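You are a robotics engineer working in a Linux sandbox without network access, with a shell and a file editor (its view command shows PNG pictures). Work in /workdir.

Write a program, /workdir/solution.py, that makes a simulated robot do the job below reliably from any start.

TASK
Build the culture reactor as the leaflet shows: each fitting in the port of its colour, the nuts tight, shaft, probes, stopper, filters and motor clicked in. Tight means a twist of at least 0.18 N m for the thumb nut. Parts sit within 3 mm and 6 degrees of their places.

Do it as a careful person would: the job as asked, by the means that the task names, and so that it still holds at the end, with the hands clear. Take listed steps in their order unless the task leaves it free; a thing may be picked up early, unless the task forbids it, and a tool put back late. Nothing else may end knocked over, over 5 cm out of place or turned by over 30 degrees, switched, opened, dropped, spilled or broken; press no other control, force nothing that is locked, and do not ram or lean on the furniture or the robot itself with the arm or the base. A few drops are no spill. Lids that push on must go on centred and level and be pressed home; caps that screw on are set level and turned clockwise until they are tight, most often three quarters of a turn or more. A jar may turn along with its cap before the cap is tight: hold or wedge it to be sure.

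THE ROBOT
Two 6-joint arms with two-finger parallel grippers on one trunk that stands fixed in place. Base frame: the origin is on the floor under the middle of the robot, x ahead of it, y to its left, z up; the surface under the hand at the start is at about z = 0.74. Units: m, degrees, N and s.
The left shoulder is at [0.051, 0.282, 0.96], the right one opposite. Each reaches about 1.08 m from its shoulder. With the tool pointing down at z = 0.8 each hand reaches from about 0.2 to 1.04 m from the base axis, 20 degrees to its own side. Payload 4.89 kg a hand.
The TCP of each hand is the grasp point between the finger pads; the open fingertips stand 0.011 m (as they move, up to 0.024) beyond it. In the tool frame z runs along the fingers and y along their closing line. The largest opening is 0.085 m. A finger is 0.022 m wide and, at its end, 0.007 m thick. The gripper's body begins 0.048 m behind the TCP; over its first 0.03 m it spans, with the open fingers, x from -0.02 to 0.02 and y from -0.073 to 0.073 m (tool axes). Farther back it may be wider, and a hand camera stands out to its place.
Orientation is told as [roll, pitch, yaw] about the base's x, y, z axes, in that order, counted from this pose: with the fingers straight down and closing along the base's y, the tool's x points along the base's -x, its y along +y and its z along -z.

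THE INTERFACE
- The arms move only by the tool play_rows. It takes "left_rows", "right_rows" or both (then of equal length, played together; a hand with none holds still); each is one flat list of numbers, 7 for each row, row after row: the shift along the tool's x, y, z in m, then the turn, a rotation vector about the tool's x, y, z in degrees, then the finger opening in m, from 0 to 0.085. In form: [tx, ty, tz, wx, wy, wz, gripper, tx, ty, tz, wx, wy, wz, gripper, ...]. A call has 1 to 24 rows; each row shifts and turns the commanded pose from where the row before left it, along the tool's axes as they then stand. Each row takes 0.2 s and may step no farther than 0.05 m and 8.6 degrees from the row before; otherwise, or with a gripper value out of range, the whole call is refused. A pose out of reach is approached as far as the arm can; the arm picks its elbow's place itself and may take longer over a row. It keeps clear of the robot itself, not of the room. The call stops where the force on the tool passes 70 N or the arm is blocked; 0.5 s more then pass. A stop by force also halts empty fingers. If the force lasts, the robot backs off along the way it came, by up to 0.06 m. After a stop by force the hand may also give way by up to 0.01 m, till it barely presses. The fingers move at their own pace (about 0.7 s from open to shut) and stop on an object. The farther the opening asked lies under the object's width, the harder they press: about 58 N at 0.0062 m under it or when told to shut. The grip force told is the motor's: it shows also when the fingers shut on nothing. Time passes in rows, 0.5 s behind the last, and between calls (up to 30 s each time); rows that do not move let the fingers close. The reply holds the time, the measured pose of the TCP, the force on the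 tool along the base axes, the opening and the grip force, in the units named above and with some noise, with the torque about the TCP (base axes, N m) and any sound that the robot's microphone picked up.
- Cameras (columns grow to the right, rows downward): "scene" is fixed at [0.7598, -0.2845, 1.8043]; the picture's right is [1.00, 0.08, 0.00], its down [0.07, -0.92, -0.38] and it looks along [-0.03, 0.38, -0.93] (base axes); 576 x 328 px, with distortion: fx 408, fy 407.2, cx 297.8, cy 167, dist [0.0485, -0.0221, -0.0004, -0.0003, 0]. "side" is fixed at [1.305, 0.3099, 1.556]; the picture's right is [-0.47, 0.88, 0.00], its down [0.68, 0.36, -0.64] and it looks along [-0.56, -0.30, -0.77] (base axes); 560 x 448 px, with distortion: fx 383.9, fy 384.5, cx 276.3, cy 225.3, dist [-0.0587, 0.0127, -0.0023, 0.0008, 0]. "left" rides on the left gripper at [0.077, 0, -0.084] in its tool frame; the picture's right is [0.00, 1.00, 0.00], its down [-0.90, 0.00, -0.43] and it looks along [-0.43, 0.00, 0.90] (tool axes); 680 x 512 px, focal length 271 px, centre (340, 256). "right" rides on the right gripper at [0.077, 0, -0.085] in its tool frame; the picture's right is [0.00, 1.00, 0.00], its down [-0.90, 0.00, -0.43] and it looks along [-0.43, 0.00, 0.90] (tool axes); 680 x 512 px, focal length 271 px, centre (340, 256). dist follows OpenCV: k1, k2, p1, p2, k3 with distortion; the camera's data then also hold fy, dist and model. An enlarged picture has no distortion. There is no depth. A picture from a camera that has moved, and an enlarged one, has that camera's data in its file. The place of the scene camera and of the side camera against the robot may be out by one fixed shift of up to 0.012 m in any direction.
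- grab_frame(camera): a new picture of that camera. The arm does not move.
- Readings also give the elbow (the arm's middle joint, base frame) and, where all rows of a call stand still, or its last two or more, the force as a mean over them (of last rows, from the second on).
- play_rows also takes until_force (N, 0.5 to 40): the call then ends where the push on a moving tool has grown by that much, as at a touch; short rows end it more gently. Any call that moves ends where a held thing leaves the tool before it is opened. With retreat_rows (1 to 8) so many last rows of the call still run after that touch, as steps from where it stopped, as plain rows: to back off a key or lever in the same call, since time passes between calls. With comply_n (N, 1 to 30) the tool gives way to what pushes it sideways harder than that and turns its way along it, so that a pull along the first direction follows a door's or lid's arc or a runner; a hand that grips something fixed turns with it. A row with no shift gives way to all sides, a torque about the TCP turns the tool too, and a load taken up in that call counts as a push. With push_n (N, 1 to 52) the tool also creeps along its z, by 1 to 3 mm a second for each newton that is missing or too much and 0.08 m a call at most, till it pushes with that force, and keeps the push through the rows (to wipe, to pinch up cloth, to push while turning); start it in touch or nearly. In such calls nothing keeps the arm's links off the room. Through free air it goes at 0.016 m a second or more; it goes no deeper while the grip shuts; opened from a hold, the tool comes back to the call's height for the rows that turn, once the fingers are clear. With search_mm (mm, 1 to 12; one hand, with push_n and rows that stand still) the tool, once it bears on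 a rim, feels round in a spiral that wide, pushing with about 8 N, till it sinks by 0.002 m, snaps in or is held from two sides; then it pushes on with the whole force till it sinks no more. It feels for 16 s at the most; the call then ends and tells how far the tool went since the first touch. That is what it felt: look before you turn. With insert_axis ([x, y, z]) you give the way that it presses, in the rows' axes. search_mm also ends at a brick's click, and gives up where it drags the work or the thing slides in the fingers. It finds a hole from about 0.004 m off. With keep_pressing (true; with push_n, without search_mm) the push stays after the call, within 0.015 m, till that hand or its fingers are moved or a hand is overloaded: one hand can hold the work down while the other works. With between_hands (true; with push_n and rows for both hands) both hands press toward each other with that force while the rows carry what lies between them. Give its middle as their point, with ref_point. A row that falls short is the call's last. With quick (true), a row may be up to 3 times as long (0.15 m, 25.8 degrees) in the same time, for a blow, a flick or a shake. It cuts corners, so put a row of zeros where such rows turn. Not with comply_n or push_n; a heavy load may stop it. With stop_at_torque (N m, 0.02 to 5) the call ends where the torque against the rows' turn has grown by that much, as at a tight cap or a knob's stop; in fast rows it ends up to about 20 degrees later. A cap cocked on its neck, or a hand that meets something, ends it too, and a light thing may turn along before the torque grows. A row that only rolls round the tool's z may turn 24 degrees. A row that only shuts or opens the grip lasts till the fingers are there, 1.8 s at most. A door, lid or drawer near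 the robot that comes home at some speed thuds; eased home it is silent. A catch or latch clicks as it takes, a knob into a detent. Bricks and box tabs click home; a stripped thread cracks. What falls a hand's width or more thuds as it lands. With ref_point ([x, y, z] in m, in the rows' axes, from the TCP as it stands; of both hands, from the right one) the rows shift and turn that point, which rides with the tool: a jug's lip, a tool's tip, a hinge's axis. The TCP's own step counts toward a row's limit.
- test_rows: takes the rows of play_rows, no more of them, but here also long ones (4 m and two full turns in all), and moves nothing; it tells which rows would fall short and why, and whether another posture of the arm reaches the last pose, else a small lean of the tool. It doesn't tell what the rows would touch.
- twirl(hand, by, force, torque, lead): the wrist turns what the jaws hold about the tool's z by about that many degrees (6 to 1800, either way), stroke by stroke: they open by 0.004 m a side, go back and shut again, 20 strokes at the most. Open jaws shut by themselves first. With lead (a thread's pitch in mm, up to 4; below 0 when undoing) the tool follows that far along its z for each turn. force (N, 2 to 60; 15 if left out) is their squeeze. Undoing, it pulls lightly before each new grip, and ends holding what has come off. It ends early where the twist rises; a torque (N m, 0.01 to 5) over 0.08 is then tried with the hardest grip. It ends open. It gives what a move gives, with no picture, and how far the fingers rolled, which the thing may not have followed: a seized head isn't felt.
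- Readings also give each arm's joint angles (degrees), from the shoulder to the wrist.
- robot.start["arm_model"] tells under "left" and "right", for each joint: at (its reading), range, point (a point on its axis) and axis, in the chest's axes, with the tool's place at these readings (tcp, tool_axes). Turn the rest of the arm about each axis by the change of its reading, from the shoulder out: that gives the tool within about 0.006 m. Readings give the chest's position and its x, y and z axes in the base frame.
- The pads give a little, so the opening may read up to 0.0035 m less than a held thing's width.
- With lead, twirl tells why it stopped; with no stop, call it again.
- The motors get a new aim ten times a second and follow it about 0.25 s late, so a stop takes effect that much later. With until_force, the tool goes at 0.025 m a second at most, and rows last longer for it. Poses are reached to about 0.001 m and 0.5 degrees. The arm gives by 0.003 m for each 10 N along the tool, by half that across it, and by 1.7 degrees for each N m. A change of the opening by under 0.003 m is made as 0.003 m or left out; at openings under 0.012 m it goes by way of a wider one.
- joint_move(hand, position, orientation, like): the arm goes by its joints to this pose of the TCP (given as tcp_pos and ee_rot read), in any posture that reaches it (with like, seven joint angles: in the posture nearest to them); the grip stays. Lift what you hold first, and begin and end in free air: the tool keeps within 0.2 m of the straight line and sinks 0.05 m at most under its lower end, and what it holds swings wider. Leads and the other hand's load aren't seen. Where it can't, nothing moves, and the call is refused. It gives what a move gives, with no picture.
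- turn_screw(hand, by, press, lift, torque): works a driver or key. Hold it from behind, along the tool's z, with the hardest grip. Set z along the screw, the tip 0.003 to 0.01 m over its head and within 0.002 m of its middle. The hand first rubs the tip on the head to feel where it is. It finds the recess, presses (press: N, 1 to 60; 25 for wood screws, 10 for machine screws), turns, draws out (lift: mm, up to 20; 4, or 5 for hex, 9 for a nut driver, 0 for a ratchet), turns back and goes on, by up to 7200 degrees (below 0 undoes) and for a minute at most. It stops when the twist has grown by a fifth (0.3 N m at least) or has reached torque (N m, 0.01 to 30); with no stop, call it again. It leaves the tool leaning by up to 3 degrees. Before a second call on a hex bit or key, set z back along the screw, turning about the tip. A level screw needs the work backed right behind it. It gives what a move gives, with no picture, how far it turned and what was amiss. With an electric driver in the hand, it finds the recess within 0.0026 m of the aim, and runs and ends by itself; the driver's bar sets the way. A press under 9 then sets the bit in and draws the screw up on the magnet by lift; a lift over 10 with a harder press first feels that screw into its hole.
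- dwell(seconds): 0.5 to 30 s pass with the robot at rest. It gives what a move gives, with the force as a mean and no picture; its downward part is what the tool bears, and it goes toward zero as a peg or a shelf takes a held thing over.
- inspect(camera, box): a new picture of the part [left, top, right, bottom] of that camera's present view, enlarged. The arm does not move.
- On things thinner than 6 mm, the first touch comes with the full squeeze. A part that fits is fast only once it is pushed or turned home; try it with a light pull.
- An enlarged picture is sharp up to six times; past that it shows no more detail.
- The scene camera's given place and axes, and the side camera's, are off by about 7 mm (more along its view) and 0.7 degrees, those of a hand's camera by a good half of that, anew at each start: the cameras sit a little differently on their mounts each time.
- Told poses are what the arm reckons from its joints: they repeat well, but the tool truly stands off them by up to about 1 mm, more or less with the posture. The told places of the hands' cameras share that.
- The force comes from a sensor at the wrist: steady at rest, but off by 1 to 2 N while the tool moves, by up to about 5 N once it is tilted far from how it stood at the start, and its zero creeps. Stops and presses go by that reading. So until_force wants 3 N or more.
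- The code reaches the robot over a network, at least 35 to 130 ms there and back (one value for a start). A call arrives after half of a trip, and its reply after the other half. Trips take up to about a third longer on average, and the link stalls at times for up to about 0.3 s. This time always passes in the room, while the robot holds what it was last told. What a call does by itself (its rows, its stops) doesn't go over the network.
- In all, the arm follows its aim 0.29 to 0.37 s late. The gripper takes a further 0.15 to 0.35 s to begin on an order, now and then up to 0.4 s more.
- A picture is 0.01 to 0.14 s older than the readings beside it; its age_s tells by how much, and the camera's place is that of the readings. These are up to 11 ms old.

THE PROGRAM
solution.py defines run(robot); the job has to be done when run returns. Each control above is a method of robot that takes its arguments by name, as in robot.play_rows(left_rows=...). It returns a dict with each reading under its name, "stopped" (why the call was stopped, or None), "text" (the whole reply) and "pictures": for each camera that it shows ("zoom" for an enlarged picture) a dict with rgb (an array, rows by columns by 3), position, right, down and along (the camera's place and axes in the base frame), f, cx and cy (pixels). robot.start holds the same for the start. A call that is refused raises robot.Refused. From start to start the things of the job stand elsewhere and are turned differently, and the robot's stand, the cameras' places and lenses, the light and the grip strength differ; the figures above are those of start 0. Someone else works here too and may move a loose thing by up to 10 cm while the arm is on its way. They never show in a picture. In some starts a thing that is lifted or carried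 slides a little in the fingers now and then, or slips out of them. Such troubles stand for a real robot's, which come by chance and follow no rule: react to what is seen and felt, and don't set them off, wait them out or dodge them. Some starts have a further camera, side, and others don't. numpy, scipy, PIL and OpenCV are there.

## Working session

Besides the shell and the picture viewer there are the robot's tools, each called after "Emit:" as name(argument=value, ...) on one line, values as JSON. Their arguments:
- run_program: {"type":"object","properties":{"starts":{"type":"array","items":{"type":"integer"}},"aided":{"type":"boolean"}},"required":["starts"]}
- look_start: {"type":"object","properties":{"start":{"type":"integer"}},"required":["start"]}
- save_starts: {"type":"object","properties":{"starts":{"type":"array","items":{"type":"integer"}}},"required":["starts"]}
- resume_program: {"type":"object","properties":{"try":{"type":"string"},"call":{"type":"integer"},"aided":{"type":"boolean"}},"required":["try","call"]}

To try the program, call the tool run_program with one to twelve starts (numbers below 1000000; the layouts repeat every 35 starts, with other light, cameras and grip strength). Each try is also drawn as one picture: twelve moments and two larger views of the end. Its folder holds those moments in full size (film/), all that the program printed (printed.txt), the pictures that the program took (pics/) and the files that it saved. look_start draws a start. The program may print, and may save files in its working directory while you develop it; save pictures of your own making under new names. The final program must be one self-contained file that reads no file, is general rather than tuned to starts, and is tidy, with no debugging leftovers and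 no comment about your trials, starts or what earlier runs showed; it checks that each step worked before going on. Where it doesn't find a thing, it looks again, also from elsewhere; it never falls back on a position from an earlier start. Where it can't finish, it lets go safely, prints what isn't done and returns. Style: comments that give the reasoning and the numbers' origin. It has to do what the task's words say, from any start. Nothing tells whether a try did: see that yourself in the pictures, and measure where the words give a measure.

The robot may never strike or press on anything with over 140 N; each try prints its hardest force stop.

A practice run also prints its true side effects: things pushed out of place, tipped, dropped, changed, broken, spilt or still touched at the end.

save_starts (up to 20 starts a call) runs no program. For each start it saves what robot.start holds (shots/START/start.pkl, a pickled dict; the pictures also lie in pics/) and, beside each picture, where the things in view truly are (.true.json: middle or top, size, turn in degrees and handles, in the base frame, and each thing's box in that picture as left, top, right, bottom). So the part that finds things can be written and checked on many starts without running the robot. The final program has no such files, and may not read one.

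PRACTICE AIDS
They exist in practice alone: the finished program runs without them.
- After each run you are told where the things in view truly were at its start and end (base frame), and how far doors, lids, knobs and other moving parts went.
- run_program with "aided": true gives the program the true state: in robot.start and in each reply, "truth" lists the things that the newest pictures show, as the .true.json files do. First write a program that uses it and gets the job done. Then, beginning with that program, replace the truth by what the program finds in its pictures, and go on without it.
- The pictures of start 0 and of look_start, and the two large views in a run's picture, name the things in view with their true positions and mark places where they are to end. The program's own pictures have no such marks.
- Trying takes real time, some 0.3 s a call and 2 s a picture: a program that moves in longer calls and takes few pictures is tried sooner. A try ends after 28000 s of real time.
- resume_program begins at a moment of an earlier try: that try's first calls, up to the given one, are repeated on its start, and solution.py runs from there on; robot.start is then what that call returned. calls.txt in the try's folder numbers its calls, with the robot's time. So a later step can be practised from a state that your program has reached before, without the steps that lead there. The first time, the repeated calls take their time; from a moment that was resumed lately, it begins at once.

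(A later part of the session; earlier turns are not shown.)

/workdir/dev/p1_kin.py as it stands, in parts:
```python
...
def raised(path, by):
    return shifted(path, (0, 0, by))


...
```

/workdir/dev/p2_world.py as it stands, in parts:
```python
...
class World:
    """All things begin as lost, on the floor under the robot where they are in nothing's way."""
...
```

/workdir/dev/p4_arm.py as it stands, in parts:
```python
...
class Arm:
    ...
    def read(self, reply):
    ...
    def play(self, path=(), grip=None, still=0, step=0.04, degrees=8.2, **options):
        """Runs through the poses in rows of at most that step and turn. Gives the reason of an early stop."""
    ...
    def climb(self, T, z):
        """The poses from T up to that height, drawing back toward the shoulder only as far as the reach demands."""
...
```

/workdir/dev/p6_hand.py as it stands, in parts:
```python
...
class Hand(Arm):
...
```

```bash
cd /workdir/log/030_start72; grep -v "    off\|  found\|  scrutiny\|  check" log.txt | sed -n '8,110p' | cut -c1-190
```

```text
46/60s   hunt holder 0.74
46/60s   hunt base 0.58
46/60s   hunt rack 0.59
46/60s   hunt leaflet 0.87
46/60s   hunt head plate 0.72
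46/60s   hunt holder 0.76
46/60s survey [('rack', [701.1, -88.8]), ('base', [837.8, 102.8]), ('leafl', [1118.7, 23.7]), ('holde', [639.7, 17.5]), ('head ', [981.5, 463.9])]  []
46/60s clutter []
46/60s == stage 1 stirrer shaft cpu 51
46/60s draw [-30.0, 20.0, 0.0] ['blanking stopper']
49/94s   rests 0.77 0.77 differ 0
49/94s fit blanking stopper [778.6, 215.6, 748.7] by [-0.3, -1.2, -0.1] tilt 90.0 agree 0.77 #1 true-seen [0.4, 1.4, 0.3] tilt 90
49/94s relocate blanking stopper left [915.3, 241.5] lean 105 tilt 90 to 90
54/101s fit blanking stopper [778.7, 215.5, 748.6] by [0.1, -0.1, -0.0] tilt 90.0 agree 0.69 #2 true-seen [0.3, 1.5, 0.4] tilt 90
57/106s grip 18.1 ([0.1, 0.0, 0.1], [-0.3, 0.2, -0.0]) [ 0.  -0.1  1. ]
58/108s     risen [0.4, 0.3, 0.2] [-0.3, -0.0, -0.0]
63/113s hold 0.56 ([0.5, -0.5, -0.2], [0.2, -0.3, 0.6]) slid 0.56 ([0.5, -0.5, -0.2], [0.3, -0.2, 0.6]) #3 true-seen [0.9, 0.8, 0.8] tilt 90
64/116s   down 12.0 ([-0.1, 0.1, 12.2], [-0.0, -0.1, 0.2]) [ 0.2 -1.   0.8] None 
65/117s   down 3.0 ([-0.0, 0.2, 3.3], [-0.0, -0.1, 0.2]) [ 0.1 -0.9  0.8] None 
66/118s   down -2.5 ([-0.1, 0.0, -0.5], [0.3, 0.3, -0.3]) [-0.8 -0.8  5.6] None 
68/122s     risen [-0.2, 0.6, 0.1] [0.3, 0.2, 0.0]
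68/122s draw [-30.0, 20.0, 0.0] []
72/130s base [838.0, 103.0, 740.0] -134.98 ([0.2, 0.2, 0.0], [0.0, 0.0, 0.1]) agree 0.73 0.47 ([0.8, -0.0, 9.6], [0.1, -0.4, 0.4]) #4 true-seen [-0.0, 0.0, 0.0] tilt 0
77/142s drag [-30.0, 20.0, 0.0] [-28.3, 18.8, -0.5] 7.8 [ 9.3 -6.5  0.8]
79/146s     risen [-2.3, 0.9, 0.9] [0.7, 0.6, 0.5]
95/171s base [809.1, 121.4, 740.0] -134.27 ([-0.6, -0.3, -0.0], [0.0, 0.0, 0.7]) agree 0.76 0.54 ([-0.1, -0.5, 9.6], [0.1, -0.3, 0.1]) #5 #6 #7 #8 #9 true-seen [-0.1, 0.6, 0.0] tilt 0
98/176s fit stirrer shaft [676.0, -135.1, 804.4] by [0.4, -1.4, -0.1] tilt 0.8 agree 0.90 #10 true-seen [0.0, 1.1, -0.4] tilt 0
98/176s pick stirrer shaft lean 0 [0.0, 0.0, 118.5]
102/180s fit stirrer shaft [675.9, -135.2, 804.3] by [-0.1, -0.1, -0.1] tilt 0.9 agree 0.87 #11 true-seen [0.1, 1.2, -0.3] tilt 0
105/185s grip 10.0 ([-0.1, 0.0, 0.3], [-0.3, 0.3, -0.2]) [ 1.3 -0.4  0.6]
106/187s     risen [-1.2, 0.6, 0.6] [-0.3, 0.3, -0.5]
109/193s     stop [801.1, 98.8, 1035.8] aim [8.0, 22.6, -2.0] [-0.5 -0.3  0.7] [ 0.03 -0.08  0.  ] INDUCED: the held thing left the tool
109/193s TROUBLE the stirrer shaft slipped out of the fingers
165/271s survey [('rack', [701.1, -88.8]), ('base', [809.1, 121.4]), ('leafl', [1118.7, 23.7]), ('holde', [639.7, 17.5]), ('head ', [981.5, 463.9])] LOST ['stirrer shaft']
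165/271s clutter [[792.0, 1.0, 740.0], [792.0, 28.0, 760.0], [798.0, 28.0, 740.0], [768.0, -50.0, 740.0]]
175/293s scrutinised [792.0, 1.0, 740.0] 0.56 #12 #13 #14 true-seen [-69.4, -38.3, 32.1] tilt 82
177/317s TROUBLE there is no way to bring the stirrer shaft to its place
230/390s survey [('rack', [701.1, -88.8]), ('base', [809.1, 121.4]), ('leafl', [1118.7, 23.7]), ('holde', [639.7, 17.5]), ('head ', [981.5, 463.9])] LOST ['stirrer shaft']
230/390s clutter [[792.0, 31.0, 760.0], [795.0, 31.0, 740.0], [789.0, 4.0, 740.0], [768.0, -47.0, 740.0]]
240/411s scrutinised [792.0, 31.0, 760.0] 0.82 #15 #16 #17 true-seen [-76.0, -46.6, 37.8] tilt 82
242/447s TROUBLE there is no way to bring the stirrer shaft to its place
283/509s survey [('rack', [701.1, -88.8]), ('base', [809.1, 121.4]), ('leafl', [1118.7, 23.7]), ('holde', [639.7, 17.5]), ('head ', [981.5, 463.9])] LOST ['stirrer shaft']
283/509s clutter [[792.0, 31.0, 760.0], [768.0, -50.0, 740.0], [795.0, 28.0, 740.0], [792.0, 7.0, 740.0]]
293/530s scrutinised [792.0, 31.0, 760.0] 0.84 #18 #19 #20 true-seen [-77.2, -48.0, 38.5] tilt 82
293/530s draw cut off stirrer shaft
309/586s base [809.1, 121.5, 740.0] -134.26 ([-0.1, 0.1, -0.0], [0.0, 0.0, 0.0]) agree 0.74 0.52 ([-0.5, -1.0, 9.6], [-0.0, -0.2, 0.2]) #21 #22 #23 #24 #25 true-seen [-0.1, 0.5, 0.0] tilt 0
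310/593s TROUBLE there is no way to bring the stirrer shaft to its place
366/671s survey [('rack', [701.1, -88.8]), ('base', [809.1, 121.5]), ('leafl', [1118.7, 23.7]), ('holde', [639.7, 17.5]), ('head ', [981.5, 463.9])] LOST ['stirrer shaft']
366/671s clutter [[771.0, -50.0, 740.0], [792.0, 31.0, 760.0], [789.0, -2.0, 740.0], [798.0, 31.0, 740.0]]
376/693s scrutinised [771.0, -50.0, 740.0] 0.60 #26 #27 #28 true-seen [0.9, 1.1, -1.2] tilt 82
382/738s   rests 0.52 0.56 differ 167
382/738s fit stirrer shaft [785.9, -1.7, 764.7] by [4.8, 0.4, -13.5] tilt 90.0 agree 0.56 #29 true-seen [-3.9, 0.7, 12.3] tilt 82
382/738s relocate stirrer shaft right [464.5, -125.0] lean 90 tilt 90 to 90
385/745s fit stirrer shaft [784.1, -2.1, 764.8] by [-1.8, -0.4, 0.0] tilt 90.0 agree 0.67 #30 true-seen [-2.1, 1.1, 12.2] tilt 82
388/750s grip 9.6 ([0.9, -0.3, 0.4], [-0.2, -0.0, 0.0]) [ 0.  -1.6  0. ]
389/752s     risen [1.1, -1.2, 0.4] [-0.3, 0.2, -0.1]
394/760s hold 0.68 ([0.6, -0.3, 2.5], [0.1, 1.9, -0.9]) slid 0.68 ([3.0, -0.0, -14.8], [0.2, -16.0, -0.3]) #31 true-seen [-1.9, 0.8, 11.8] tilt 82
395/762s   down 12.0 ([0.1, -0.4, 11.2], [0.0, -0.1, 0.3]) [-0.9 -0.4 -1.7] None 
396/763s   down 3.0 ([0.2, -0.3, 2.8], [0.0, -0.1, -0.2]) [ 0.2  0.5 -1.7] None 
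397/764s     stop [525.9, -123.9, 764.9] aim [-0.5, 0.8, -0.1] [-0.5 -1.6  0.3] [ 0.24 -0.07  0.02] stopped in row 2 (right hand): the force on the tool changed by as much as was asked; the 
397/764s   down -2.5 ([0.2, -0.2, -1.1], [0.0, -0.1, -0.2]) [-0.5 -1.6  0.3] STOP 
399/767s     risen [0.2, -0.2, 0.3] [0.0, 0.0, 0.0]
402/770s   rests 0.73 0.80 differ 1
402/770s fit stirrer shaft [524.7, -127.9, 745.1] by [-0.3, -2.9, 0.1] tilt 90.0 agree 0.80 #32 true-seen [0.3, 0.9, -0.1] tilt 90
407/783s   rests 0.74 0.74 differ 178
407/783s fit stirrer shaft [524.4, -124.3, 745.1] by [-0.2, 3.6, -0.0] tilt 90.0 agree 0.74 #33 true-seen [0.6, -2.7, -0.1] tilt 90
407/783s relocate stirrer shaft left [585.5, -125.0] lean 90 tilt 90 to 90
410/790s fit stirrer shaft [524.5, -124.9, 745.0] by [0.0, -0.5, -0.0] tilt 90.0 agree 0.73 #34 true-seen [0.5, -2.1, -0.0] tilt 90
413/796s grip 10.0 ([-1.1, 0.7, -0.5], [-0.3, -0.1, -0.3]) [ 0.7 -0.7  0.6]
414/797s     risen [-2.9, 2.2, -3.2] [-0.0, -0.0, -0.7]
417/803s hold 0.71 ([-1.1, 0.2, -2.5], [0.1, 1.0, 0.2]) slid 0.71 ([-0.1, 0.2, -2.5], [0.0, 0.3, 0.2]) #35 true-seen [0.1, 0.1, 1.6] tilt 90
418/806s   down 12.0 ([-0.1, 0.2, 11.8], [0.2, 0.0, 0.2]) [ 1.3 -0.1 -0.2] None 
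419/807s   down 3.0 ([0.0, -0.0, 2.8], [0.2, 0.0, 0.2]) [0.9 0.1 0.1] None 
420/808s     stop [482.0, -124.9, 766.1] aim [0.2, 0.1, -1.9] [ 0.8 -0.4  0.5] [0.04 0.13 0.01] stopped in row 2 (left hand): the force on the tool changed by as much as was asked; the c
420/808s   down -2.5 ([-0.2, -0.0, -0.4], [0.2, 0.1, 0.2]) [ 0.8 -0.4  0.5] STOP 
422/812s     risen [-0.0, -0.0, 0.1] [0.0, -0.1, 0.0]
425/814s   rests 0.78 0.77 differ 180
425/814s fit stirrer shaft [525.2, -124.2, 744.9] by [0.2, 0.8, -0.0] tilt 90.0 agree 0.78 #36 true-seen [-0.2, -2.8, 0.1] tilt 90
425/814s pick stirrer shaft lean 45 [-22.2, -0.0, 119.1]
430/820s fit stirrer shaft [525.5, -127.4, 744.8] by [0.3, -3.2, -0.1] tilt 90.0 agree 0.59 #37 true-seen [-0.5, 0.4, 0.2] tilt 90
433/826s grip 10.0 ([0.2, 0.1, 0.3], [0.1, 0.0, 0.1]) [ 0.9 -0.8  1.3]
434/827s     stop [467.1, -127.4, 816.7] aim [-0.5, -0.1, 0.4] [ 1.  -0.8  0.7] [0.08 0.13 0.08] stopped in row 4 (left hand): the held thing left the tool; the commanded pose is now the 
434/827s TROUBLE the stirrer shaft slipped out of the fingers
477/895s survey [('rack', [701.1, -88.8]), ('base', [809.1, 121.5]), ('leafl', [1118.7, 23.7]), ('holde', [639.7, 17.5]), ('head ', [981.5, 463.9])]  []
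481/908s   rests 0.60 0.58 differ 176
481/908s fit stirrer shaft [521.4, -130.2, 744.9] by [0.5, -2.8, 0.0] tilt 90.0 agree 0.60 #38 true-seen [-0.4, 3.2, 0.1] tilt 90
481/908s clutter []
486/921s   rests 0.77 0.77 differ 0
486/921s fit stirrer shaft [520.8, -123.7, 744.9] by [-0.5, 6.5, -0.0] tilt 90.0 agree 0.77 #39 true-seen [0.2, -3.3, 0.1] tilt 90
486/921s relocate stirrer shaft left [585.5, -125.0] lean 90 tilt 90 to 90
489/929s fit stirrer shaft [520.9, -123.7, 744.9] by [0.0, -0.0, -0.0] tilt 90.0 agree -0.01 #40 true-seen [-44.9, 64.7, 0.1] tilt 90
489/929s TROUBLE the stirrer shaft is not where it was
544/1009s survey [('rack', [701.1, -88.8]), ('base', [809.1, 121.5]), ('leafl', [1118.7, 23.7]), ('holde', [639.7, 17.5]), ('head ', [981.5, 463.9])]  []
547/1017s   rests 0.79 0.79 differ 0
547/1017s fit stirrer shaft [475.9, -56.5, 744.9] by [1.4, 2.7, 0.0] tilt 90.0 agree 0.79 #41 true-seen [0.1, -2.5, 0.1] tilt 90
547/1017s clutter []
550/1020s   rests 0.81 0.81 differ 0
550/1020s fit stirrer shaft [476.0, -56.5, 744.9] by [0.1, 0.0, 0.0] tilt 90.0 agree 0.81 #42 true-seen [0.0, -2.5, 0.1] tilt 90
550/1020s pick stirrer shaft lean 60 [-23.8, -0.0, 115.8]
553/1025s fit stirrer shaft [475.8, -56.4, 745.0] by [-0.2, 0.1, 0.1] tilt 90.0 agree 0.82 #43 true-seen [0.2, -2.6, 0.0] tilt 90
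556/1030s grip 9.6 ([-0.6, -0.0, 0.6], [-0.2, 0.3, -0.1]) [ 1.2 -0.7 -0.4]
557/1031s     stop [529.6, -64.9, 819.0] aim [2.5, -1.2, -0.9] [ 0.7 -1.  -0.9] [ 0.15  0.17 -0.1 ] stopped in row 4 (left hand): the held thing left the tool; the commanded pose is now the 
557/1031s TROUBLE the stirrer shaft slipped out of the fingers
```

```bash
cd /workdir; cp solution.py tmp/stub.py; cat > solution.py <<'E'
import sys; sys.path.insert(0,'/workdir/dev')
from p7_job import *
def run(robot):
    h = Hand(robot, 'left', World()); h.grip = 0
    def show():
        r = robot.grab_frame(camera='left'); h.read(r)
        print('tcp', mm(h.at[:3,3]), 'open', mm(h.opening), r['left_gripper_force'], h.force, h.torque, [(mm(t['centre']), t['tilt']) for t in r['truth'] if 'shaft' in t['name']])
    show()
    for k in range(6):
        s = h.play([raised(h.aim, .008)], still=1); print(s); show()
E
grep -n "^43[0-6] " runs/030_start72/calls.txt
```

```text
430:430 820.5 s inspect
431:431 822.6 s play_rows
432:432 824.0 s play_rows
433:433 825.7 s play_rows
434:434 827.0 s play_rows
435:435 830.3 s play_rows
436:436 835.7 s play_rows
```

Emit:
resume_program(try="030_start72", call=433, aided=true)

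```text
start 72: the program crashed; ended at 826 s after 1 calls; force stops 0; side effects: bio shaft is still touched; picture: runs/031_start72/film.png
truly, at the start (base frame, m): reactor base middle [0.838, 0.103, 0.806], turned -135.0 degrees; steel impeller middle [0.809, 0.301, 0.75], turned -43.0 degrees; spacer sleeve middle [0.745, 0.021, 0.75], turned 109.0 degrees; plastic impeller middle [0.698, 0.199, 0.75], turned -14.0 degrees; drive coupling middle [0.547, -0.006, 0.749], turned 175.0 degrees; head plate middle [0.982, 0.464, 0.752], turned 0.0 degrees; air pipe middle [0.715, -0.108, 0.804], turned -147.0 degrees; vent condenser middle [0.727, -0.043, 0.787], turned -147.0 degrees; stirrer shaft middle [0.676, -0.134, 0.804], turned -147.0 degrees; thumb nut middle [0.987, 0.126, 0.749], turned -114.0 degrees; thumb nut middle [0.747, 0.285, 0.749], turned -166.0 degrees; thumb nut middle [0.862, 0.332, 0.749], turned 154.0 degrees; acidity probe middle [0.688, -0.068, 0.799], turned -147.0 degrees; oxygen probe middle [0.753, -0.083, 0.799], turned -147.0 degrees; temperature probe middle [0.65, -0.094, 0.794], turned -147.0 degrees; blanking stopper middle [0.779, 0.217, 0.749], turned 124.0 degrees
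truly, at the end (base frame, m): reactor base middle [0.809, 0.122, 0.806], turned -135.0 degrees; steel impeller middle [0.809, 0.301, 0.75], turned -43.0 degrees; spacer sleeve middle [0.745, 0.021, 0.75], turned 109.0 degrees; plastic impeller middle [0.698, 0.199, 0.75], turned -14.0 degrees; drive coupling middle [0.547, -0.006, 0.749], turned 175.0 degrees; head plate middle [0.982, 0.464, 0.752], turned 0.0 degrees; air pipe middle [0.715, -0.108, 0.804], turned -147.0 degrees; vent condenser middle [0.727, -0.043, 0.787], turned -146.0 degrees; stirrer shaft middle [0.525, -0.127, 0.745], turned 90.0 degrees; thumb nut middle [0.987, 0.126, 0.749], turned -114.0 degrees; thumb nut middle [0.747, 0.285, 0.749], turned -166.0 degrees; thumb nut middle [0.862, 0.332, 0.749], turned 154.0 degrees; acidity probe middle [0.688, -0.068, 0.799], turned -147.0 degrees; oxygen probe middle [0.753, -0.083, 0.799], turned -147.0 degrees; temperature probe middle [0.65, -0.094, 0.794], turned -147.0 degrees; blanking stopper middle [0.93, 0.251, 0.749], turned 119.0 degrees
Traceback (most recent call last):
  File "solution.py", line 8, in run
    show()
    ~~~~^^
  File "solution.py", line 6, in show
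    r = robot.grab_frame(camera='left'); h.read(r)
                                         ~~~~~~^^^
  File "/workdir/dev/p4_arm.py", line 38, in read
    axes = Rotation.from_euler('xyz', reply[self.side + '_ee_rot'], degrees=True).as_matrix() @ FINGERS_DOWN
                                      ~~~~~^^^^^^^^^^^^^^^^^^^^^^^
KeyError: 'left_ee_rot'
```

```bash
cd /workdir; cat > solution.py <<'E'
import sys; sys.path.insert(0,'/workdir/dev')
from p7_job import *
def run(robot):
    h = Hand(robot, 'left', World()); h.grip = 0
    def show():
        r = robot.grab_frame(camera='left')
        print('tcp', mm(h.at[:3,3]), 'open', mm(h.opening), h.force, h.torque, [(mm(t['centre']), t['tilt']) for t in r['truth'] if 'shaft' in t['name']])
    show()
    for k in range(7):
        s = h.play([raised(h.aim, .008)], still=1); print(s and s[:80]); show()
E
```

```text
(no output)
```

Emit:
resume_program(try="030_start72", call=433, aided=true)

```text
start 72: the program ran to its end; ended at 834 s after 15 calls; force stops 0; side effects: bio shaft is still touched; picture: runs/032_start72/film.png
truly, at the start (base frame, m): reactor base middle [0.838, 0.103, 0.806], turned -135.0 degrees; steel impeller middle [0.809, 0.301, 0.75], turned -43.0 degrees; spacer sleeve middle [0.745, 0.021, 0.75], turned 109.0 degrees; plastic impeller middle [0.698, 0.199, 0.75], turned -14.0 degrees; drive coupling middle [0.547, -0.006, 0.749], turned 175.0 degrees; head plate middle [0.982, 0.464, 0.752], turned 0.0 degrees; air pipe middle [0.715, -0.108, 0.804], turned -147.0 degrees; vent condenser middle [0.727, -0.043, 0.787], turned -147.0 degrees; stirrer shaft middle [0.676, -0.134, 0.804], turned -147.0 degrees; thumb nut middle [0.987, 0.126, 0.749], turned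 -114.0 degrees; thumb nut middle [0.747, 0.285, 0.749], turned -166.0 degrees; thumb nut middle [0.862, 0.332, 0.749], turned 154.0 degrees; acidity probe middle [0.688, -0.068, 0.799], turned -147.0 degrees; oxygen probe middle [0.753, -0.083, 0.799], turned -147.0 degrees; temperature probe middle [0.65, -0.094, 0.794], turned -147.0 degrees; blanking stopper middle [0.779, 0.217, 0.749], turned 124.0 degrees
truly, at the end (base frame, m): reactor base middle [0.809, 0.122, 0.806], turned -135.0 degrees; steel impeller middle [0.809, 0.301, 0.75], turned -43.0 degrees; spacer sleeve middle [0.745, 0.021, 0.75], turned 109.0 degrees; plastic impeller middle [0.698, 0.199, 0.75], turned -14.0 degrees; drive coupling middle [0.547, -0.006, 0.749], turned 175.0 degrees; head plate middle [0.982, 0.464, 0.752], turned 0.0 degrees; air pipe middle [0.715, -0.108, 0.804], turned -147.0 degrees; vent condenser middle [0.727, -0.043, 0.787], turned -146.0 degrees; stirrer shaft middle [0.525, -0.127, 0.801], turned 87.0 degrees; thumb nut middle [0.987, 0.126, 0.749], turned -114.0 degrees; thumb nut middle [0.747, 0.285, 0.749], turned -166.0 degrees; thumb nut middle [0.862, 0.332, 0.749], turned 154.0 degrees; acidity probe middle [0.688, -0.068, 0.799], turned -147.0 degrees; oxygen probe middle [0.753, -0.083, 0.799], turned -147.0 degrees; temperature probe middle [0.65, -0.094, 0.794], turned -147.0 degrees; blanking stopper middle [0.93, 0.251, 0.749], turned 119.0 degrees
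tcp [467.2, -127.5, 767.4] open 10.0 [ 0.9 -0.8  1.3] [0.07 0.19 0.1 ] [([525.0, -127.0, 745.0], 90)]
None
tcp [467.3, -127.2, 775.0] open 10.0 [ 0.5 -0.9 -0.1] [0.08 0.11 0.11] [([525.0, -127.0, 753.0], 90)]
None
tcp [466.7, -127.6, 782.8] open 10.0 [ 1.  -0.3  0.1] [0.03 0.17 0.05] [([525.0, -127.0, 760.0], 90)]
None
tcp [467.0, -127.5, 790.9] open 10.0 [ 0.9 -0.3  0.3] [0.   0.2  0.04] [([525.0, -127.0, 768.0], 90)]
None
tcp [466.8, -127.5, 799.0] open 10.0 [ 0.5 -0.9  0.2] [0.09 0.13 0.1 ] [([525.0, -127.0, 777.0], 90)]
None
tcp [467.0, -127.3, 807.5] open 10.0 [ 1.1 -1.   0.3] [0.09 0.2  0.12] [([525.0, -127.0, 785.0], 90)]
None
tcp [467.0, -127.3, 815.2] open 10.0 [ 1.3 -0.9  0.2] [0.08 0.22 0.11] [([525.0, -127.0, 793.0], 90)]
None
tcp [467.1, -127.4, 823.4] open 10.0 [ 1.  -0.8  0.4] [0.07 0.21 0.1 ] [([525.0, -127.0, 801.0], 90)]
```

```bash
cd /workdir; cat > solution.py <<'E'
import sys; sys.path.insert(0,'/workdir/dev')
from p7_job import *
def run(robot):
    h = Hand(robot, 'left', World()); h.grip = 0
    def show():
        r = robot.grab_frame(camera='left')
        print('tcp', mm(h.at[:3,3]), 'open', mm(h.opening), h.force, h.torque, [(mm(t['centre']), t['tilt']) for t in r['truth'] if 'shaft' in t['name']])
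    show()
    s = h.play(h.climb(h.aim, h.aim[2, 3] + .045)[1:], step=0.02, still=1); print(s); show()
    for k in range(3):
        s = h.play([raised(h.aim, .05)], step=.02, still=1); print(s); show()
E
```

```text
(no output)
```

Emit:
resume_program(try="030_start72", call=433, aided=true)

```text
start 72: the program ran to its end; ended at 832 s after 9 calls; force stops 0; side effects: bio shaft is still touched; picture: runs/033_start72/film.png
truly, at the start (base frame, m): reactor base middle [0.838, 0.103, 0.806], turned -135.0 degrees; steel impeller middle [0.809, 0.301, 0.75], turned -43.0 degrees; spacer sleeve middle [0.745, 0.021, 0.75], turned 109.0 degrees; plastic impeller middle [0.698, 0.199, 0.75], turned -14.0 degrees; drive coupling middle [0.547, -0.006, 0.749], turned 175.0 degrees; head plate middle [0.982, 0.464, 0.752], turned 0.0 degrees; air pipe middle [0.715, -0.108, 0.804], turned -147.0 degrees; vent condenser middle [0.727, -0.043, 0.787], turned -147.0 degrees; stirrer shaft middle [0.676, -0.134, 0.804], turned -147.0 degrees; thumb nut middle [0.987, 0.126, 0.749], turned -114.0 degrees; thumb nut middle [0.747, 0.285, 0.749], turned -166.0 degrees; thumb nut middle [0.862, 0.332, 0.749], turned 154.0 degrees; acidity probe middle [0.688, -0.068, 0.799], turned -147.0 degrees; oxygen probe middle [0.753, -0.083, 0.799], turned -147.0 degrees; temperature probe middle [0.65, -0.094, 0.794], turned -147.0 degrees; blanking stopper middle [0.779, 0.217, 0.749], turned 124.0 degrees
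truly, at the end (base frame, m): reactor base middle [0.809, 0.122, 0.806], turned -135.0 degrees; steel impeller middle [0.809, 0.301, 0.75], turned -43.0 degrees; spacer sleeve middle [0.745, 0.021, 0.75], turned 109.0 degrees; plastic impeller middle [0.698, 0.199, 0.75], turned -14.0 degrees; drive coupling middle [0.547, -0.006, 0.749], turned 175.0 degrees; head plate middle [0.982, 0.464, 0.752], turned 0.0 degrees; air pipe middle [0.715, -0.108, 0.804], turned -147.0 degrees; vent condenser middle [0.727, -0.043, 0.787], turned -146.0 degrees; stirrer shaft middle [0.525, -0.127, 0.944], turned 87.0 degrees; thumb nut middle [0.987, 0.126, 0.749], turned -114.0 degrees; thumb nut middle [0.747, 0.285, 0.749], turned -166.0 degrees; thumb nut middle [0.862, 0.332, 0.749], turned 154.0 degrees; acidity probe middle [0.688, -0.068, 0.799], turned -147.0 degrees; oxygen probe middle [0.753, -0.083, 0.799], turned -147.0 degrees; temperature probe middle [0.65, -0.094, 0.794], turned -147.0 degrees; blanking stopper middle [0.93, 0.251, 0.749], turned 119.0 degrees
tcp [467.2, -127.5, 767.4] open 10.0 [ 0.9 -0.8  1.3] [0.07 0.19 0.1 ] [([525.0, -127.0, 745.0], 90)]
None
tcp [467.4, -127.3, 817.1] open 10.0 [ 0.8 -0.5  0.5] [0.05 0.21 0.07] [([525.0, -127.0, 795.0], 90)]
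None
tcp [466.8, -127.3, 866.9] open 10.0 [ 1.3 -0.9  0.4] [0.08 0.26 0.1 ] [([525.0, -127.0, 844.0], 90)]
None
tcp [467.1, -127.1, 916.7] open 10.0 [ 0.7 -1.  -0.1] [0.11 0.14 0.11] [([525.0, -127.0, 894.0], 90)]
None
tcp [467.0, -127.5, 966.3] open 10.0 [ 1.3 -1.1  0.4] [0.11 0.24 0.13] [([525.0, -127.0, 944.0], 90)]
```

```bash
cd /workdir; cat > solution.py <<'E'
import sys; sys.path.insert(0,'/workdir/dev')
from p7_job import *
def run(robot):
    print(robot.start['text'][:1500])
    h = Hand(robot, 'left', World()); h.grip = 0
    def show():
        r = robot.grab_frame(camera='left')
        print('tcp', mm(h.at[:3,3]), 'open', mm(h.opening), h.force, h.torque, [(mm(t['centre']), t['tilt']) for t in r['truth'] if 'shaft' in t['name']])
    show()
    s = h.play([raised(h.aim, .02)], step=.02, still=1); print(s); show()
E
```

```text
(no output)
```

Emit:
resume_program(try="030_start72", call=434, aided=true)

```text
start 72: the program ran to its end; ended at 829 s after 3 calls; force stops 0; side effects: bio shaft is still touched; picture: runs/034_start72/film.png
truly, at the start (base frame, m): reactor base middle [0.838, 0.103, 0.806], turned -135.0 degrees; steel impeller middle [0.809, 0.301, 0.75], turned -43.0 degrees; spacer sleeve middle [0.745, 0.021, 0.75], turned 109.0 degrees; plastic impeller middle [0.698, 0.199, 0.75], turned -14.0 degrees; drive coupling middle [0.547, -0.006, 0.749], turned 175.0 degrees; head plate middle [0.982, 0.464, 0.752], turned 0.0 degrees; air pipe middle [0.715, -0.108, 0.804], turned -147.0 degrees; vent condenser middle [0.727, -0.043, 0.787], turned -147.0 degrees; stirrer shaft middle [0.676, -0.134, 0.804], turned -147.0 degrees; thumb nut middle [0.987, 0.126, 0.749], turned -114.0 degrees; thumb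 nut middle [0.747, 0.285, 0.749], turned -166.0 degrees; thumb nut middle [0.862, 0.332, 0.749], turned 154.0 degrees; acidity probe middle [0.688, -0.068, 0.799], turned -147.0 degrees; oxygen probe middle [0.753, -0.083, 0.799], turned -147.0 degrees; temperature probe middle [0.65, -0.094, 0.794], turned -147.0 degrees; blanking stopper middle [0.779, 0.217, 0.749], turned 124.0 degrees
truly, at the end (base frame, m): reactor base middle [0.809, 0.122, 0.806], turned -135.0 degrees; steel impeller middle [0.809, 0.301, 0.75], turned -43.0 degrees; spacer sleeve middle [0.745, 0.021, 0.75], turned 109.0 degrees; plastic impeller middle [0.698, 0.199, 0.75], turned -14.0 degrees; drive coupling middle [0.547, -0.006, 0.749], turned 175.0 degrees; head plate middle [0.982, 0.464, 0.752], turned 0.0 degrees; air pipe middle [0.715, -0.108, 0.804], turned -147.0 degrees; vent condenser middle [0.727, -0.043, 0.787], turned -146.0 degrees; stirrer shaft middle [0.525, -0.127, 0.814], turned 88.0 degrees; thumb nut middle [0.987, 0.126, 0.749], turned -114.0 degrees; thumb nut middle [0.747, 0.285, 0.749], turned -166.0 degrees; thumb nut middle [0.862, 0.332, 0.749], turned 154.0 degrees; acidity probe middle [0.688, -0.068, 0.799], turned -147.0 degrees; oxygen probe middle [0.753, -0.083, 0.799], turned -147.0 degrees; temperature probe middle [0.65, -0.094, 0.794], turned -147.0 degrees; blanking stopper middle [0.93, 0.251, 0.749], turned 119.0 degrees
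t: 827.2
left_tcp_pos: [0.4668, -0.1279, 0.817]
left_ee_rot: [0.2, -44.9, 0.2]
left_wrist_force: [0.4, -0.7, -0.2]
left_wrist_torque: [0.06, 0.1, 0.09]
left_opening: 0.01
left_gripper_force: 43.5
left_joint angles: [53.8, 43.0, 0.0, 105.3, 178.4, 125.0, 44.4]
left_elbow: [0.225, 0.182, 1.2709]
right_tcp_pos: [0.3198, -0.5498, 1.1495]
right_ee_rot: [0.0, 0.0, 0.0]
right_wrist_force: [-0.5, -1.1, -0.4]
right_wrist_torque: [0.16, -0.06, 0.0]
right_opening: 0.0851
right_gripper_force: 0.0
right_joint angles: [-54.1, -32.4, 0.0, 111.7, 79.3, 89.9, -54.0]
right_elbow: [-0.0678, -0.2324, 1.3189]
left joints allow a turn about the tool's z of: [220.0, -130.0]
chest position: [-0.0001, -0.0, 0.9599]
chest axes: [[1.0, 0.0, 0.0], [0.0, 1.0, 0.0], [0.0, 0.0, 1.0]]
tcp [466.8, -127.9, 817.0] open 10.0 [ 0.4 -0.7 -0.2] [0.06 0.1  0.09] [([525.0, -128.0, 795.0], 90)]
None
tcp [467.1, -127.4, 836.6] open 10.0 [ 0.9 -0.7  0.8] [0.06 0.25 0.08] [([525.0, -127.0, 814.0], 90)]
```

```bash
cd /workdir/dev; cp ../tmp/stub.py ../solution.py; cat t38.py; ./py t38.py 2>&1 | cut -c1-200 | tail -40
```

```text
import glob, re
tot = 0
for f in sorted(glob.glob('../log/0*/log.txt')):
    L = open(f).read().split('\n'); picks = sum(' grip ' in l for l in L); tot += picks
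    for i, l in enumerate(L):
        if 'slipped out' in l and 'INDUCED' not in L[i - 1]:
            g = max(j for j in range(i) if ' grip ' in L[j]) if any(' grip ' in x for x in L[:i]) else 0
            t = lambda l: int(re.match(r'\d+/(\d+)s', l).group(1)); c = lambda l: int(l.split('/')[0])
            m = re.search(r'stop (\[.*?\]) aim (\[.*?\]).*?(row \d+)?', L[i - 1]); r = re.search(r'row \d+', L[i - 1])
            print(f.split('/')[2], l.split('the ')[1].split(' slip')[0][:12], 'dt', t(l) - t(L[g]), 'calls', c(l) - c(L[g]), m and m.group(1), m and m.group(2), r and r.group(0), '|', ' '.join(x.split()[1] for x in L[g + 1:i - 1]))
print(tot, 'picks')
018_start7 motor dt 5 calls 2 [766.7, -82.5, 1105.3] [-1.2, 0.5, 17.7] row 11 | heard:
019_start11 steel impell dt 3 calls 2 [615.3, 177.2, 913.9] [0.2, -0.0, 42.2] row 4 | risen
019_start11 filter dt 3 calls 2 [729.3, 278.4, 894.4] [-0.5, -0.1, 119.4] row 4 | risen
019_start11 filter dt 6 calls 3 [755.0, -106.4, 956.5] [26.2, 265.9, 60.3] row 5 | risen heard:
019_start5 filter dt 4 calls 2 [767.2, -110.8, 937.6] [-16.9, 13.1, 77.7] row 5 | risen heard:
019_start5 filter dt 1 calls 1 [755.2, -116.4, 816.5] [0.5, -0.4, 0.8] row 4 | 
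019_start5 motor dt 11 calls 3 [692.5, -207.0, 810.6] [0.8, -0.8, 1.0] row 13 | risen
019_start7 thumb nut dt 6 calls 3 [811.3, 242.5, 938.1] [-66.8, -65.0, -6.8] row 8 | risen heard:
019_start7 thumb nut dt 15 calls 13 [747.7, 180.1, 900.5] [-1.0, 0.5, -9.3] row 2 | risen hold hold sight off down off down off
019_start8 drive coupli dt 3 calls 2 [588.0, 175.3, 948.7] [-0.4, -0.2, 0.3] row 5 | risen heard:
020_start19 spacer sleev dt 1 calls 1 [823.9, 401.4, 818.4] [2.0, -0.8, -1.2] row 5 | 
026_start21 steel impell dt 4 calls 2 [657.6, 164.2, 812.1] [-87.3, -34.1, -5.9] row 13 | risen
026_start21 head plate dt 1 calls 1 [1095.4, 336.3, 829.5] [-0.3, -0.3, -0.6] row 5 | 
026_start34 acidity prob dt 4 calls 2 [871.4, 330.4, 960.9] [0.3, 0.3, 89.8] row 6 | risen
030_start72 stirrer shaf dt 1 calls 1 [467.1, -127.4, 816.7] [-0.5, -0.1, 0.4] row 4 | 
030_start72 stirrer shaf dt 1 calls 1 [529.6, -64.9, 819.0] [2.5, -1.2, -0.9] row 4 | 
030_start72 stirrer shaf dt 2 calls 1 [427.6, 39.2, 813.6] [-0.1, 0.3, 0.5] row 4 | 
716 picks
```

```bash
cd /workdir/log/030_start72; grep -v "    off\|  found\|  scrutiny\|  check" log.txt | sed -n '111,140p' | cut -c1-190; cat /workdir/dev/p3_vision.py
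```

```text
614/1116s survey [('rack', [701.1, -88.8]), ('base', [809.1, 121.5]), ('leafl', [1118.7, 23.7]), ('holde', [639.7, 17.5]), ('head ', [981.5, 463.9])]  []
617/1125s   rests 0.79 0.79 differ 180
617/1125s fit stirrer shaft [478.7, -55.5, 744.9] by [1.1, 2.5, 0.0] tilt 90.0 agree 0.79 #44 true-seen [-0.7, -2.5, 0.1] tilt 90
617/1125s clutter []
620/1129s   rests 0.80 0.80 differ 180
620/1129s fit stirrer shaft [478.8, -55.1, 744.9] by [0.0, 0.5, 0.0] tilt 90.0 agree 0.80 #45 true-seen [-0.8, -2.9, 0.1] tilt 90
620/1129s relocate stirrer shaft left [445.5, -79.6] lean 90 tilt 90 to 90
623/1133s fit stirrer shaft [478.6, -55.1, 744.9] by [-0.1, -0.0, 0.0] tilt 90.0 agree 0.71 #46 true-seen [-0.6, -2.9, 0.1] tilt 90
626/1139s grip 10.0 ([-0.3, 0.4, -0.1], [-0.2, 0.2, -0.1]) [-0.5  0.7  1.7]
627/1140s     risen [-1.7, 1.5, -0.4] [-0.2, 0.3, -0.3]
630/1144s hold 0.85 ([0.1, -0.1, -2.1], [1.1, 0.0, 0.4]) slid 0.86 ([0.3, -1.2, -1.8], [-0.0, 0.1, 0.3]) #47 true-seen [-0.4, 0.0, 0.7] tilt 90
631/1146s   down 12.0 ([-0.1, -0.4, 11.9], [-0.1, -0.3, 0.1]) [ 0.3 -0.2 -0.4] None 
632/1147s   down 3.0 ([-0.2, -0.3, 3.0], [-0.1, -0.3, 0.1]) [ 0.1  0.1 -0.1] None 
633/1148s     stop [428.3, 25.0, 766.5] aim [-0.5, 0.2, -2.9] [ 0.3 -0.5  0.4] [ 0.11 -0.01  0.01] stopped in row 2 (left hand): the force on the tool changed by as much as was asked; the c
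633/1148s   down -2.5 ([0.5, 0.1, 0.1], [0.3, 0.1, -0.4]) [ 0.3 -0.5  0.4] STOP 
635/1151s     risen [-0.4, 0.3, 0.3] [0.0, 0.0, 0.0]
638/1154s   rests 0.64 0.64 differ 180
638/1154s fit stirrer shaft [435.5, -19.4, 744.9] by [0.5, 0.6, -0.0] tilt 90.0 agree 0.64 #48 true-seen [2.5, 0.4, 0.1] tilt 90
638/1154s pick stirrer shaft lean 30 [-18.9, 0.0, 120.7]
643/1163s fit stirrer shaft [437.4, -20.1, 744.9] by [1.9, -0.7, -0.0] tilt 90.0 agree 0.81 #49 true-seen [0.6, 1.1, 0.1] tilt 90
646/1168s grip 10.0 ([0.1, 0.1, -0.6], [-0.1, -0.3, 0.2]) [-0.4  1.8  2. ]
647/1170s     stop [427.6, 39.2, 813.6] aim [-0.1, 0.3, 0.5] [-0.4  2.3  0.9] [-0.07 -0.03  0.02] stopped in row 4 (left hand): the held thing left the tool; the commanded pose is now the 
647/1170s TROUBLE the stirrer shaft slipped out of the fingers
647/1170s FAILED the stirrer shaft could not be fitted
647/1170s Traceback (most recent call last):
  File "/workdir/dev/devrun.py", line 83, in main
    try: stage()
         ~~~~~^^
  File "/workdir/dev/p7_job.py", line 452, in step
    raise Trouble(f'the {name} could not be fitted')
from p2_world import *


# ---------------------------------------------------------------- pictures

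# Colours as (log R/G, log B/G), read from pictures of the kit; light and cameras shift them by up to about 0.2.
COLOURS = {'red': (1.2, -0.1), 'blue': (-0.75, 0.7), 'yellow': (0.17, -1.25), 'green': (-0.95, -0.75),
           'orange': (0.63, -0.7), 'gasket': (0.8, -0.42), 'black': (0.0, 0.0)}


def sample(image, uv):
    """Values between pixels; 0 outside the picture."""
    flat = uv.reshape(-1, 2).astype(np.float32)
    rows = np.resize(flat, (len(flat) // 1024 + 1, 1024, 2))  # OpenCV takes no very long single row
    values = cv2.remap(image, rows, None, cv2.INTER_LINEAR).reshape(-1, *image.shape[2:])
    return values[:len(flat)].reshape(*uv.shape[:-1], *image.shape[2:])


def slopes(image):
    return cv2.Scharr(image, -1, 1, 0, scale=1 / 32), cv2.Scharr(image, -1, 0, 1, scale=1 / 32)


def edge_grain(image, noise):
    """Edge strength (0 to 1) times the cosine and the sine of twice the edge normal's direction, and the strength
    itself. In the first two, edges that run any way at random average to 0."""
    gx, gy = slopes(image)
    xx, yy, xy = (cv2.transform(product, np.ones((1, 3))) for product in (gx * gx, gy * gy, gx * gy))
    return cv2.merge([value / (xx + yy + np.float32(noise)) for value in (xx - yy, 2 * xy, xx + yy)])


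class View:
    """One picture of a hand camera, with the hand as it stood."""

    def __init__(self, picture, arm):
        u, _, vt = np.linalg.svd(np.stack([picture['right'], picture['down'], picture['along']], 1))
        self.told, self.arm = pose(picture['position'], u @ vt), arm
        self.f, self.centre = picture['f'], np.array([picture['cx'], picture['cy']])
        self.rgb, self.size = picture['rgb'], np.array(picture['rgb'].shape[1::-1])
        self.hand = Thing('hand', hand_shape(round(arm.opening / MM)), arm.at)
        self.grains = {}

    @property
    def T(self):
        return self.told @ self.arm.camera_fix

    def project(self, points):
        seen = apply(inverse(self.T), points)
        return seen[..., :2] / np.maximum(seen[..., 2:], 0.01) * self.f + self.centre

    def inside(self, uv, border=0):
        return ((uv > border) & (uv < self.size - 1 - border)).all(-1)

    def pixel(self, point):
        """The size of a pixel at that point."""
        return max(apply(inverse(self.T), point)[2], 0.05) / self.f

    def image(self):
        """The root of the brightness, whose noise is much the same in light and shade."""
        return cv2.GaussianBlur(np.sqrt(self.rgb.astype(np.float32) + 4), (0, 0), 0.8)

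    def blurred(self, sigma):
        return cv2.GaussianBlur(self.image, (0, 0), sigma)

    def chroma(self):
        logs = np.log(cv2.GaussianBlur(self.rgb, (0, 0), 1).astype(np.float32) + 8)
        return logs[..., [0, 2]] - logs[..., [1]]

    def grain(self, level):
        """The edges at 1 / 2^level of the picture's size, and the slope that counts as half an edge."""
        if level not in self.grains:
            image = self.image
            for _ in range(level):
                image = cv2.pyrDown(image)
            gx, gy = slopes(image)
            noise = max(8 * np.median((gx * gx + gy * gy)[::4, ::4].sum(2)), 0.02)
            self.grains[level] = cv2.GaussianBlur(edge_grain(image, noise), (0, 0), 0.7), math.sqrt(noise)
        return self.grains[level]

    def unhidden(self, points, things):
        eye, free = self.T[:3, 3], np.ones(len(points), bool)
        middle = points.mean(0)
        spread, way = np.linalg.norm(points - middle, axis=1).max(), unit(middle - eye)
        for thing in [self.hand, *things]:
            if np.linalg.norm(np.cross(thing.middle - eye, way)) < thing.shape.ball[1] + spread:
                back = inverse(thing.T)
                slack = -1.5 * MM if thing is self.hand else 0.25 * MM
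                free &= ~thing.shape.hides(apply(back, points), apply(back, eye), slack)
        return free

    def outline(self, thing, others, gap):
        """The thing's visible edge points, where they show, and the edges' normals there."""
        points, ways = thing.shape.outline(apply(inverse(thing.T), self.T[:3, 3]), gap)
        points, ways = apply(thing.T, points), ways @ thing.T[:3, :3].T
        uv = self.project(points)
        along = (self.project(points + 0.1 * MM * ways) - uv) * self.pixel(thing.middle) / (0.1 * MM)
        # A line that points nearly at the camera keeps fewer of its points, so that they do not crowd in the picture.
        tally = np.cumsum(np.minimum(2 * np.linalg.norm(along, axis=1), 1))
        keep = self.inside(uv, 3) & (np.diff(np.floor(tally + 0.5), prepend=0) > 0)
        if keep.any():
            keep[keep] = self.unhidden(points[keep], [thing, *others])
        return points[keep], uv[keep], unit(along[keep][:, ::-1] * [1, -1])


def agreement(thing, views, others, shifts=np.zeros((1, 3)), tolerance=0.4 * MM):
    """For each shift of the thing: the share of its visible outline that runs along edges in the pictures,
    within about the tolerance. Also gives that outline's length."""
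    total, count = np.zeros(len(shifts)), 0
    gap = max(min(thing.shape.ball[1] / 9, 4 * tolerance), 1.5 * MM)
    for view in views:
        points, _, normals = view.outline(thing, others, gap)
        if len(points):
            level = int(np.clip(round(math.log2(tolerance / view.pixel(thing.middle))), 0, 4))
            grain = sample(view.grain(level)[0], view.project(points + shifts[:, None]) / 2 ** level)
            nx, ny = normals.T
            total += grain[..., 0] @ (nx * nx - ny * ny) + grain[..., 1] @ (2 * nx * ny)
            count += len(points)
    return total / max(count, 12), count * gap / max(len(views), 1)


def shift_grid(reach, step, first=(1, 0, 0), second=(0, 1, 0)):
    k = np.arange(-math.ceil(reach / step), math.ceil(reach / step) + 1) * step
    a, b = np.meshgrid(k, k)
    near = np.hypot(a, b) < reach + step / 2
    return a[near][:, None] * first + b[near][:, None] * second


def loose_agreement(thing, views, others, reach, tolerance=0.4 * MM):
    """The agreement if each picture may be out by up to `reach` on its own, as a camera's place on its mount is.
    A thing that is mostly hidden gets less."""
    shifts = shift_grid(reach, max(reach / 4, 0.8 * tolerance))
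    trials = [agreement(thing, [view], others, shifts, tolerance) for view in views]
    seen = sum(length for _, length in trials)
    return sum(scores.max() * length for scores, length in trials) / max(seen, min(5 * thing.shape.ball[1], 0.2))


def best_poses(thing, poses, views, others, shifts, tolerance):
    """Each pose with the shift that suits it best; the best of them come first."""
    trials = []
    for T in poses:
        scores = agreement(thing.moved(T), views, others, shifts, tolerance)[0]
        trials.append((scores.max(), shifted(T, shifts[scores.argmax()])))
    return [T for _, T in sorted(trials, key=lambda trial: -trial[0])]


def edge_offsets(view, uv, normals, reach):
    """How many pixels along each normal the nearest good edge lies, and its weight."""
    steps = np.arange(-math.ceil(reach) - 2, math.ceil(reach) + 2.1, 0.5)
    profile = sample(view.image, uv[:, None] + steps[:, None] * normals[:, None])
    slope = np.linalg.norm(profile[:, 2:] - profile[:, :-2], axis=2)
    steps, noise = steps[1:-1], view.grain(0)[1]
    peak = (slope[:, 1:-1] >= slope[:, :-2]) & (slope[:, 1:-1] >= slope[:, 2:])
    strength = slope[:, 1:-1] ** 2 / (slope[:, 1:-1] ** 2 + (2 * noise) ** 2) * peak
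    k, i = (strength * np.exp(-0.5 * (steps[1:-1] / reach) ** 2)).argmax(1), np.arange(len(uv))
    a, b, c = slope[i, k], slope[i, k + 1], slope[i, k + 2]
    offset = steps[k + 1] + 0.25 * (a - c) / np.minimum(a - 2 * b + c, -1e-6)
    return offset, strength[i, k] * view.inside(uv, reach + 2)


def refine(freedoms, views, others, reaches, arms=()):
    """Moves things, and the cameras of the given arms on their mounts, till outlines lie on edges.
    `freedoms` gives for each thing a 6 x n matrix: the shifts and turns (about its middle) that it may make,
    each as large as it is likely to be. `reaches` are the distances over which edges are sought, in turn."""
    # The cameras are out by "a good half" of 7 mm and 0.7 degrees, says the robot's description.
    mount = np.diag([4 * MM] * 3 + [math.radians(0.4)] * 3)
    blocks = {**freedoms, **{arm: mount for arm in arms}}
    ends = np.cumsum([0] + [m.shape[1] for m in blocks.values()])
    place = {key: slice(a, b) for key, a, b in zip(blocks, ends, ends[1:])}
    gone = np.zeros(ends[-1])
    for reach in reaches:
        rows, offsets, weights = [], [], []
        for view, thing in itertools.product(views, freedoms):
            rest = [t for t in [*others, *freedoms] if t is not thing]
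            pixel = view.pixel(thing.middle)
            points, uv, normals = view.outline(thing, rest, max(min(thing.shape.ball[1] / 25, 7 * pixel), 0.7 * MM))
            if len(points) < 6:
                continue
            offset, weight = edge_offsets(view, uv, normals, max(reach / pixel, 1.5))
            seen = apply(inverse(view.T), points)
            pull = np.c_[normals, -(normals * seen[:, :2]).sum(1) / seen[:, 2]] * view.f * pixel / seen[:, 2:]
            row = np.zeros((len(points), ends[-1]))
            if view.arm in arms:
                row[:, place[view.arm]] = -np.c_[pull, np.cross(seen, pull)] @ mount
            pull = pull @ view.T[:3, :3].T
            row[:, place[thing]] = np.c_[pull, np.cross(points - thing.middle, pull)] @ freedoms[thing]
            # Neighbouring points err alike, so all of one outline count as some 25 of 0.12 mm or 0.4 pixels.
            error = max(0.12 * MM, 0.4 * pixel)
            rows.append(row / error)
            offsets.append(offset * pixel / error)
            weights.append(np.c_[weight * min(1, 25 / len(points)), 0 * weight + max(reach / error / 3, 1)])
        if not rows:
            return
        J, e, (weight, scale) = np.concatenate(rows), np.concatenate(offsets), np.concatenate(weights).T
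        step = np.zeros(ends[-1])
        for _ in range(6):
            w = weight / (1 + ((e - J @ step) / scale) ** 2)
            step = np.linalg.solve(J.T @ (w[:, None] * J) + np.eye(len(step)), J.T @ (w * e) - gone)
        gone += step
        for key, matrix in blocks.items():
            change = matrix @ step[place[key]]
            change = pose(change[:3], Rotation.from_rotvec(change[3:]).as_matrix())
            if key in freedoms:
                key.T = pose(key.middle) @ change @ pose(-key.middle) @ key.T
            else:
                key.camera_fix = key.camera_fix @ change


def freedom(across, up=0.0, yaw=0.0, tilt=0.0):
    """The freedom of a thing that rests on something level."""
    return np.diag([across, across, up, *np.radians([tilt, tilt, yaw])])
```

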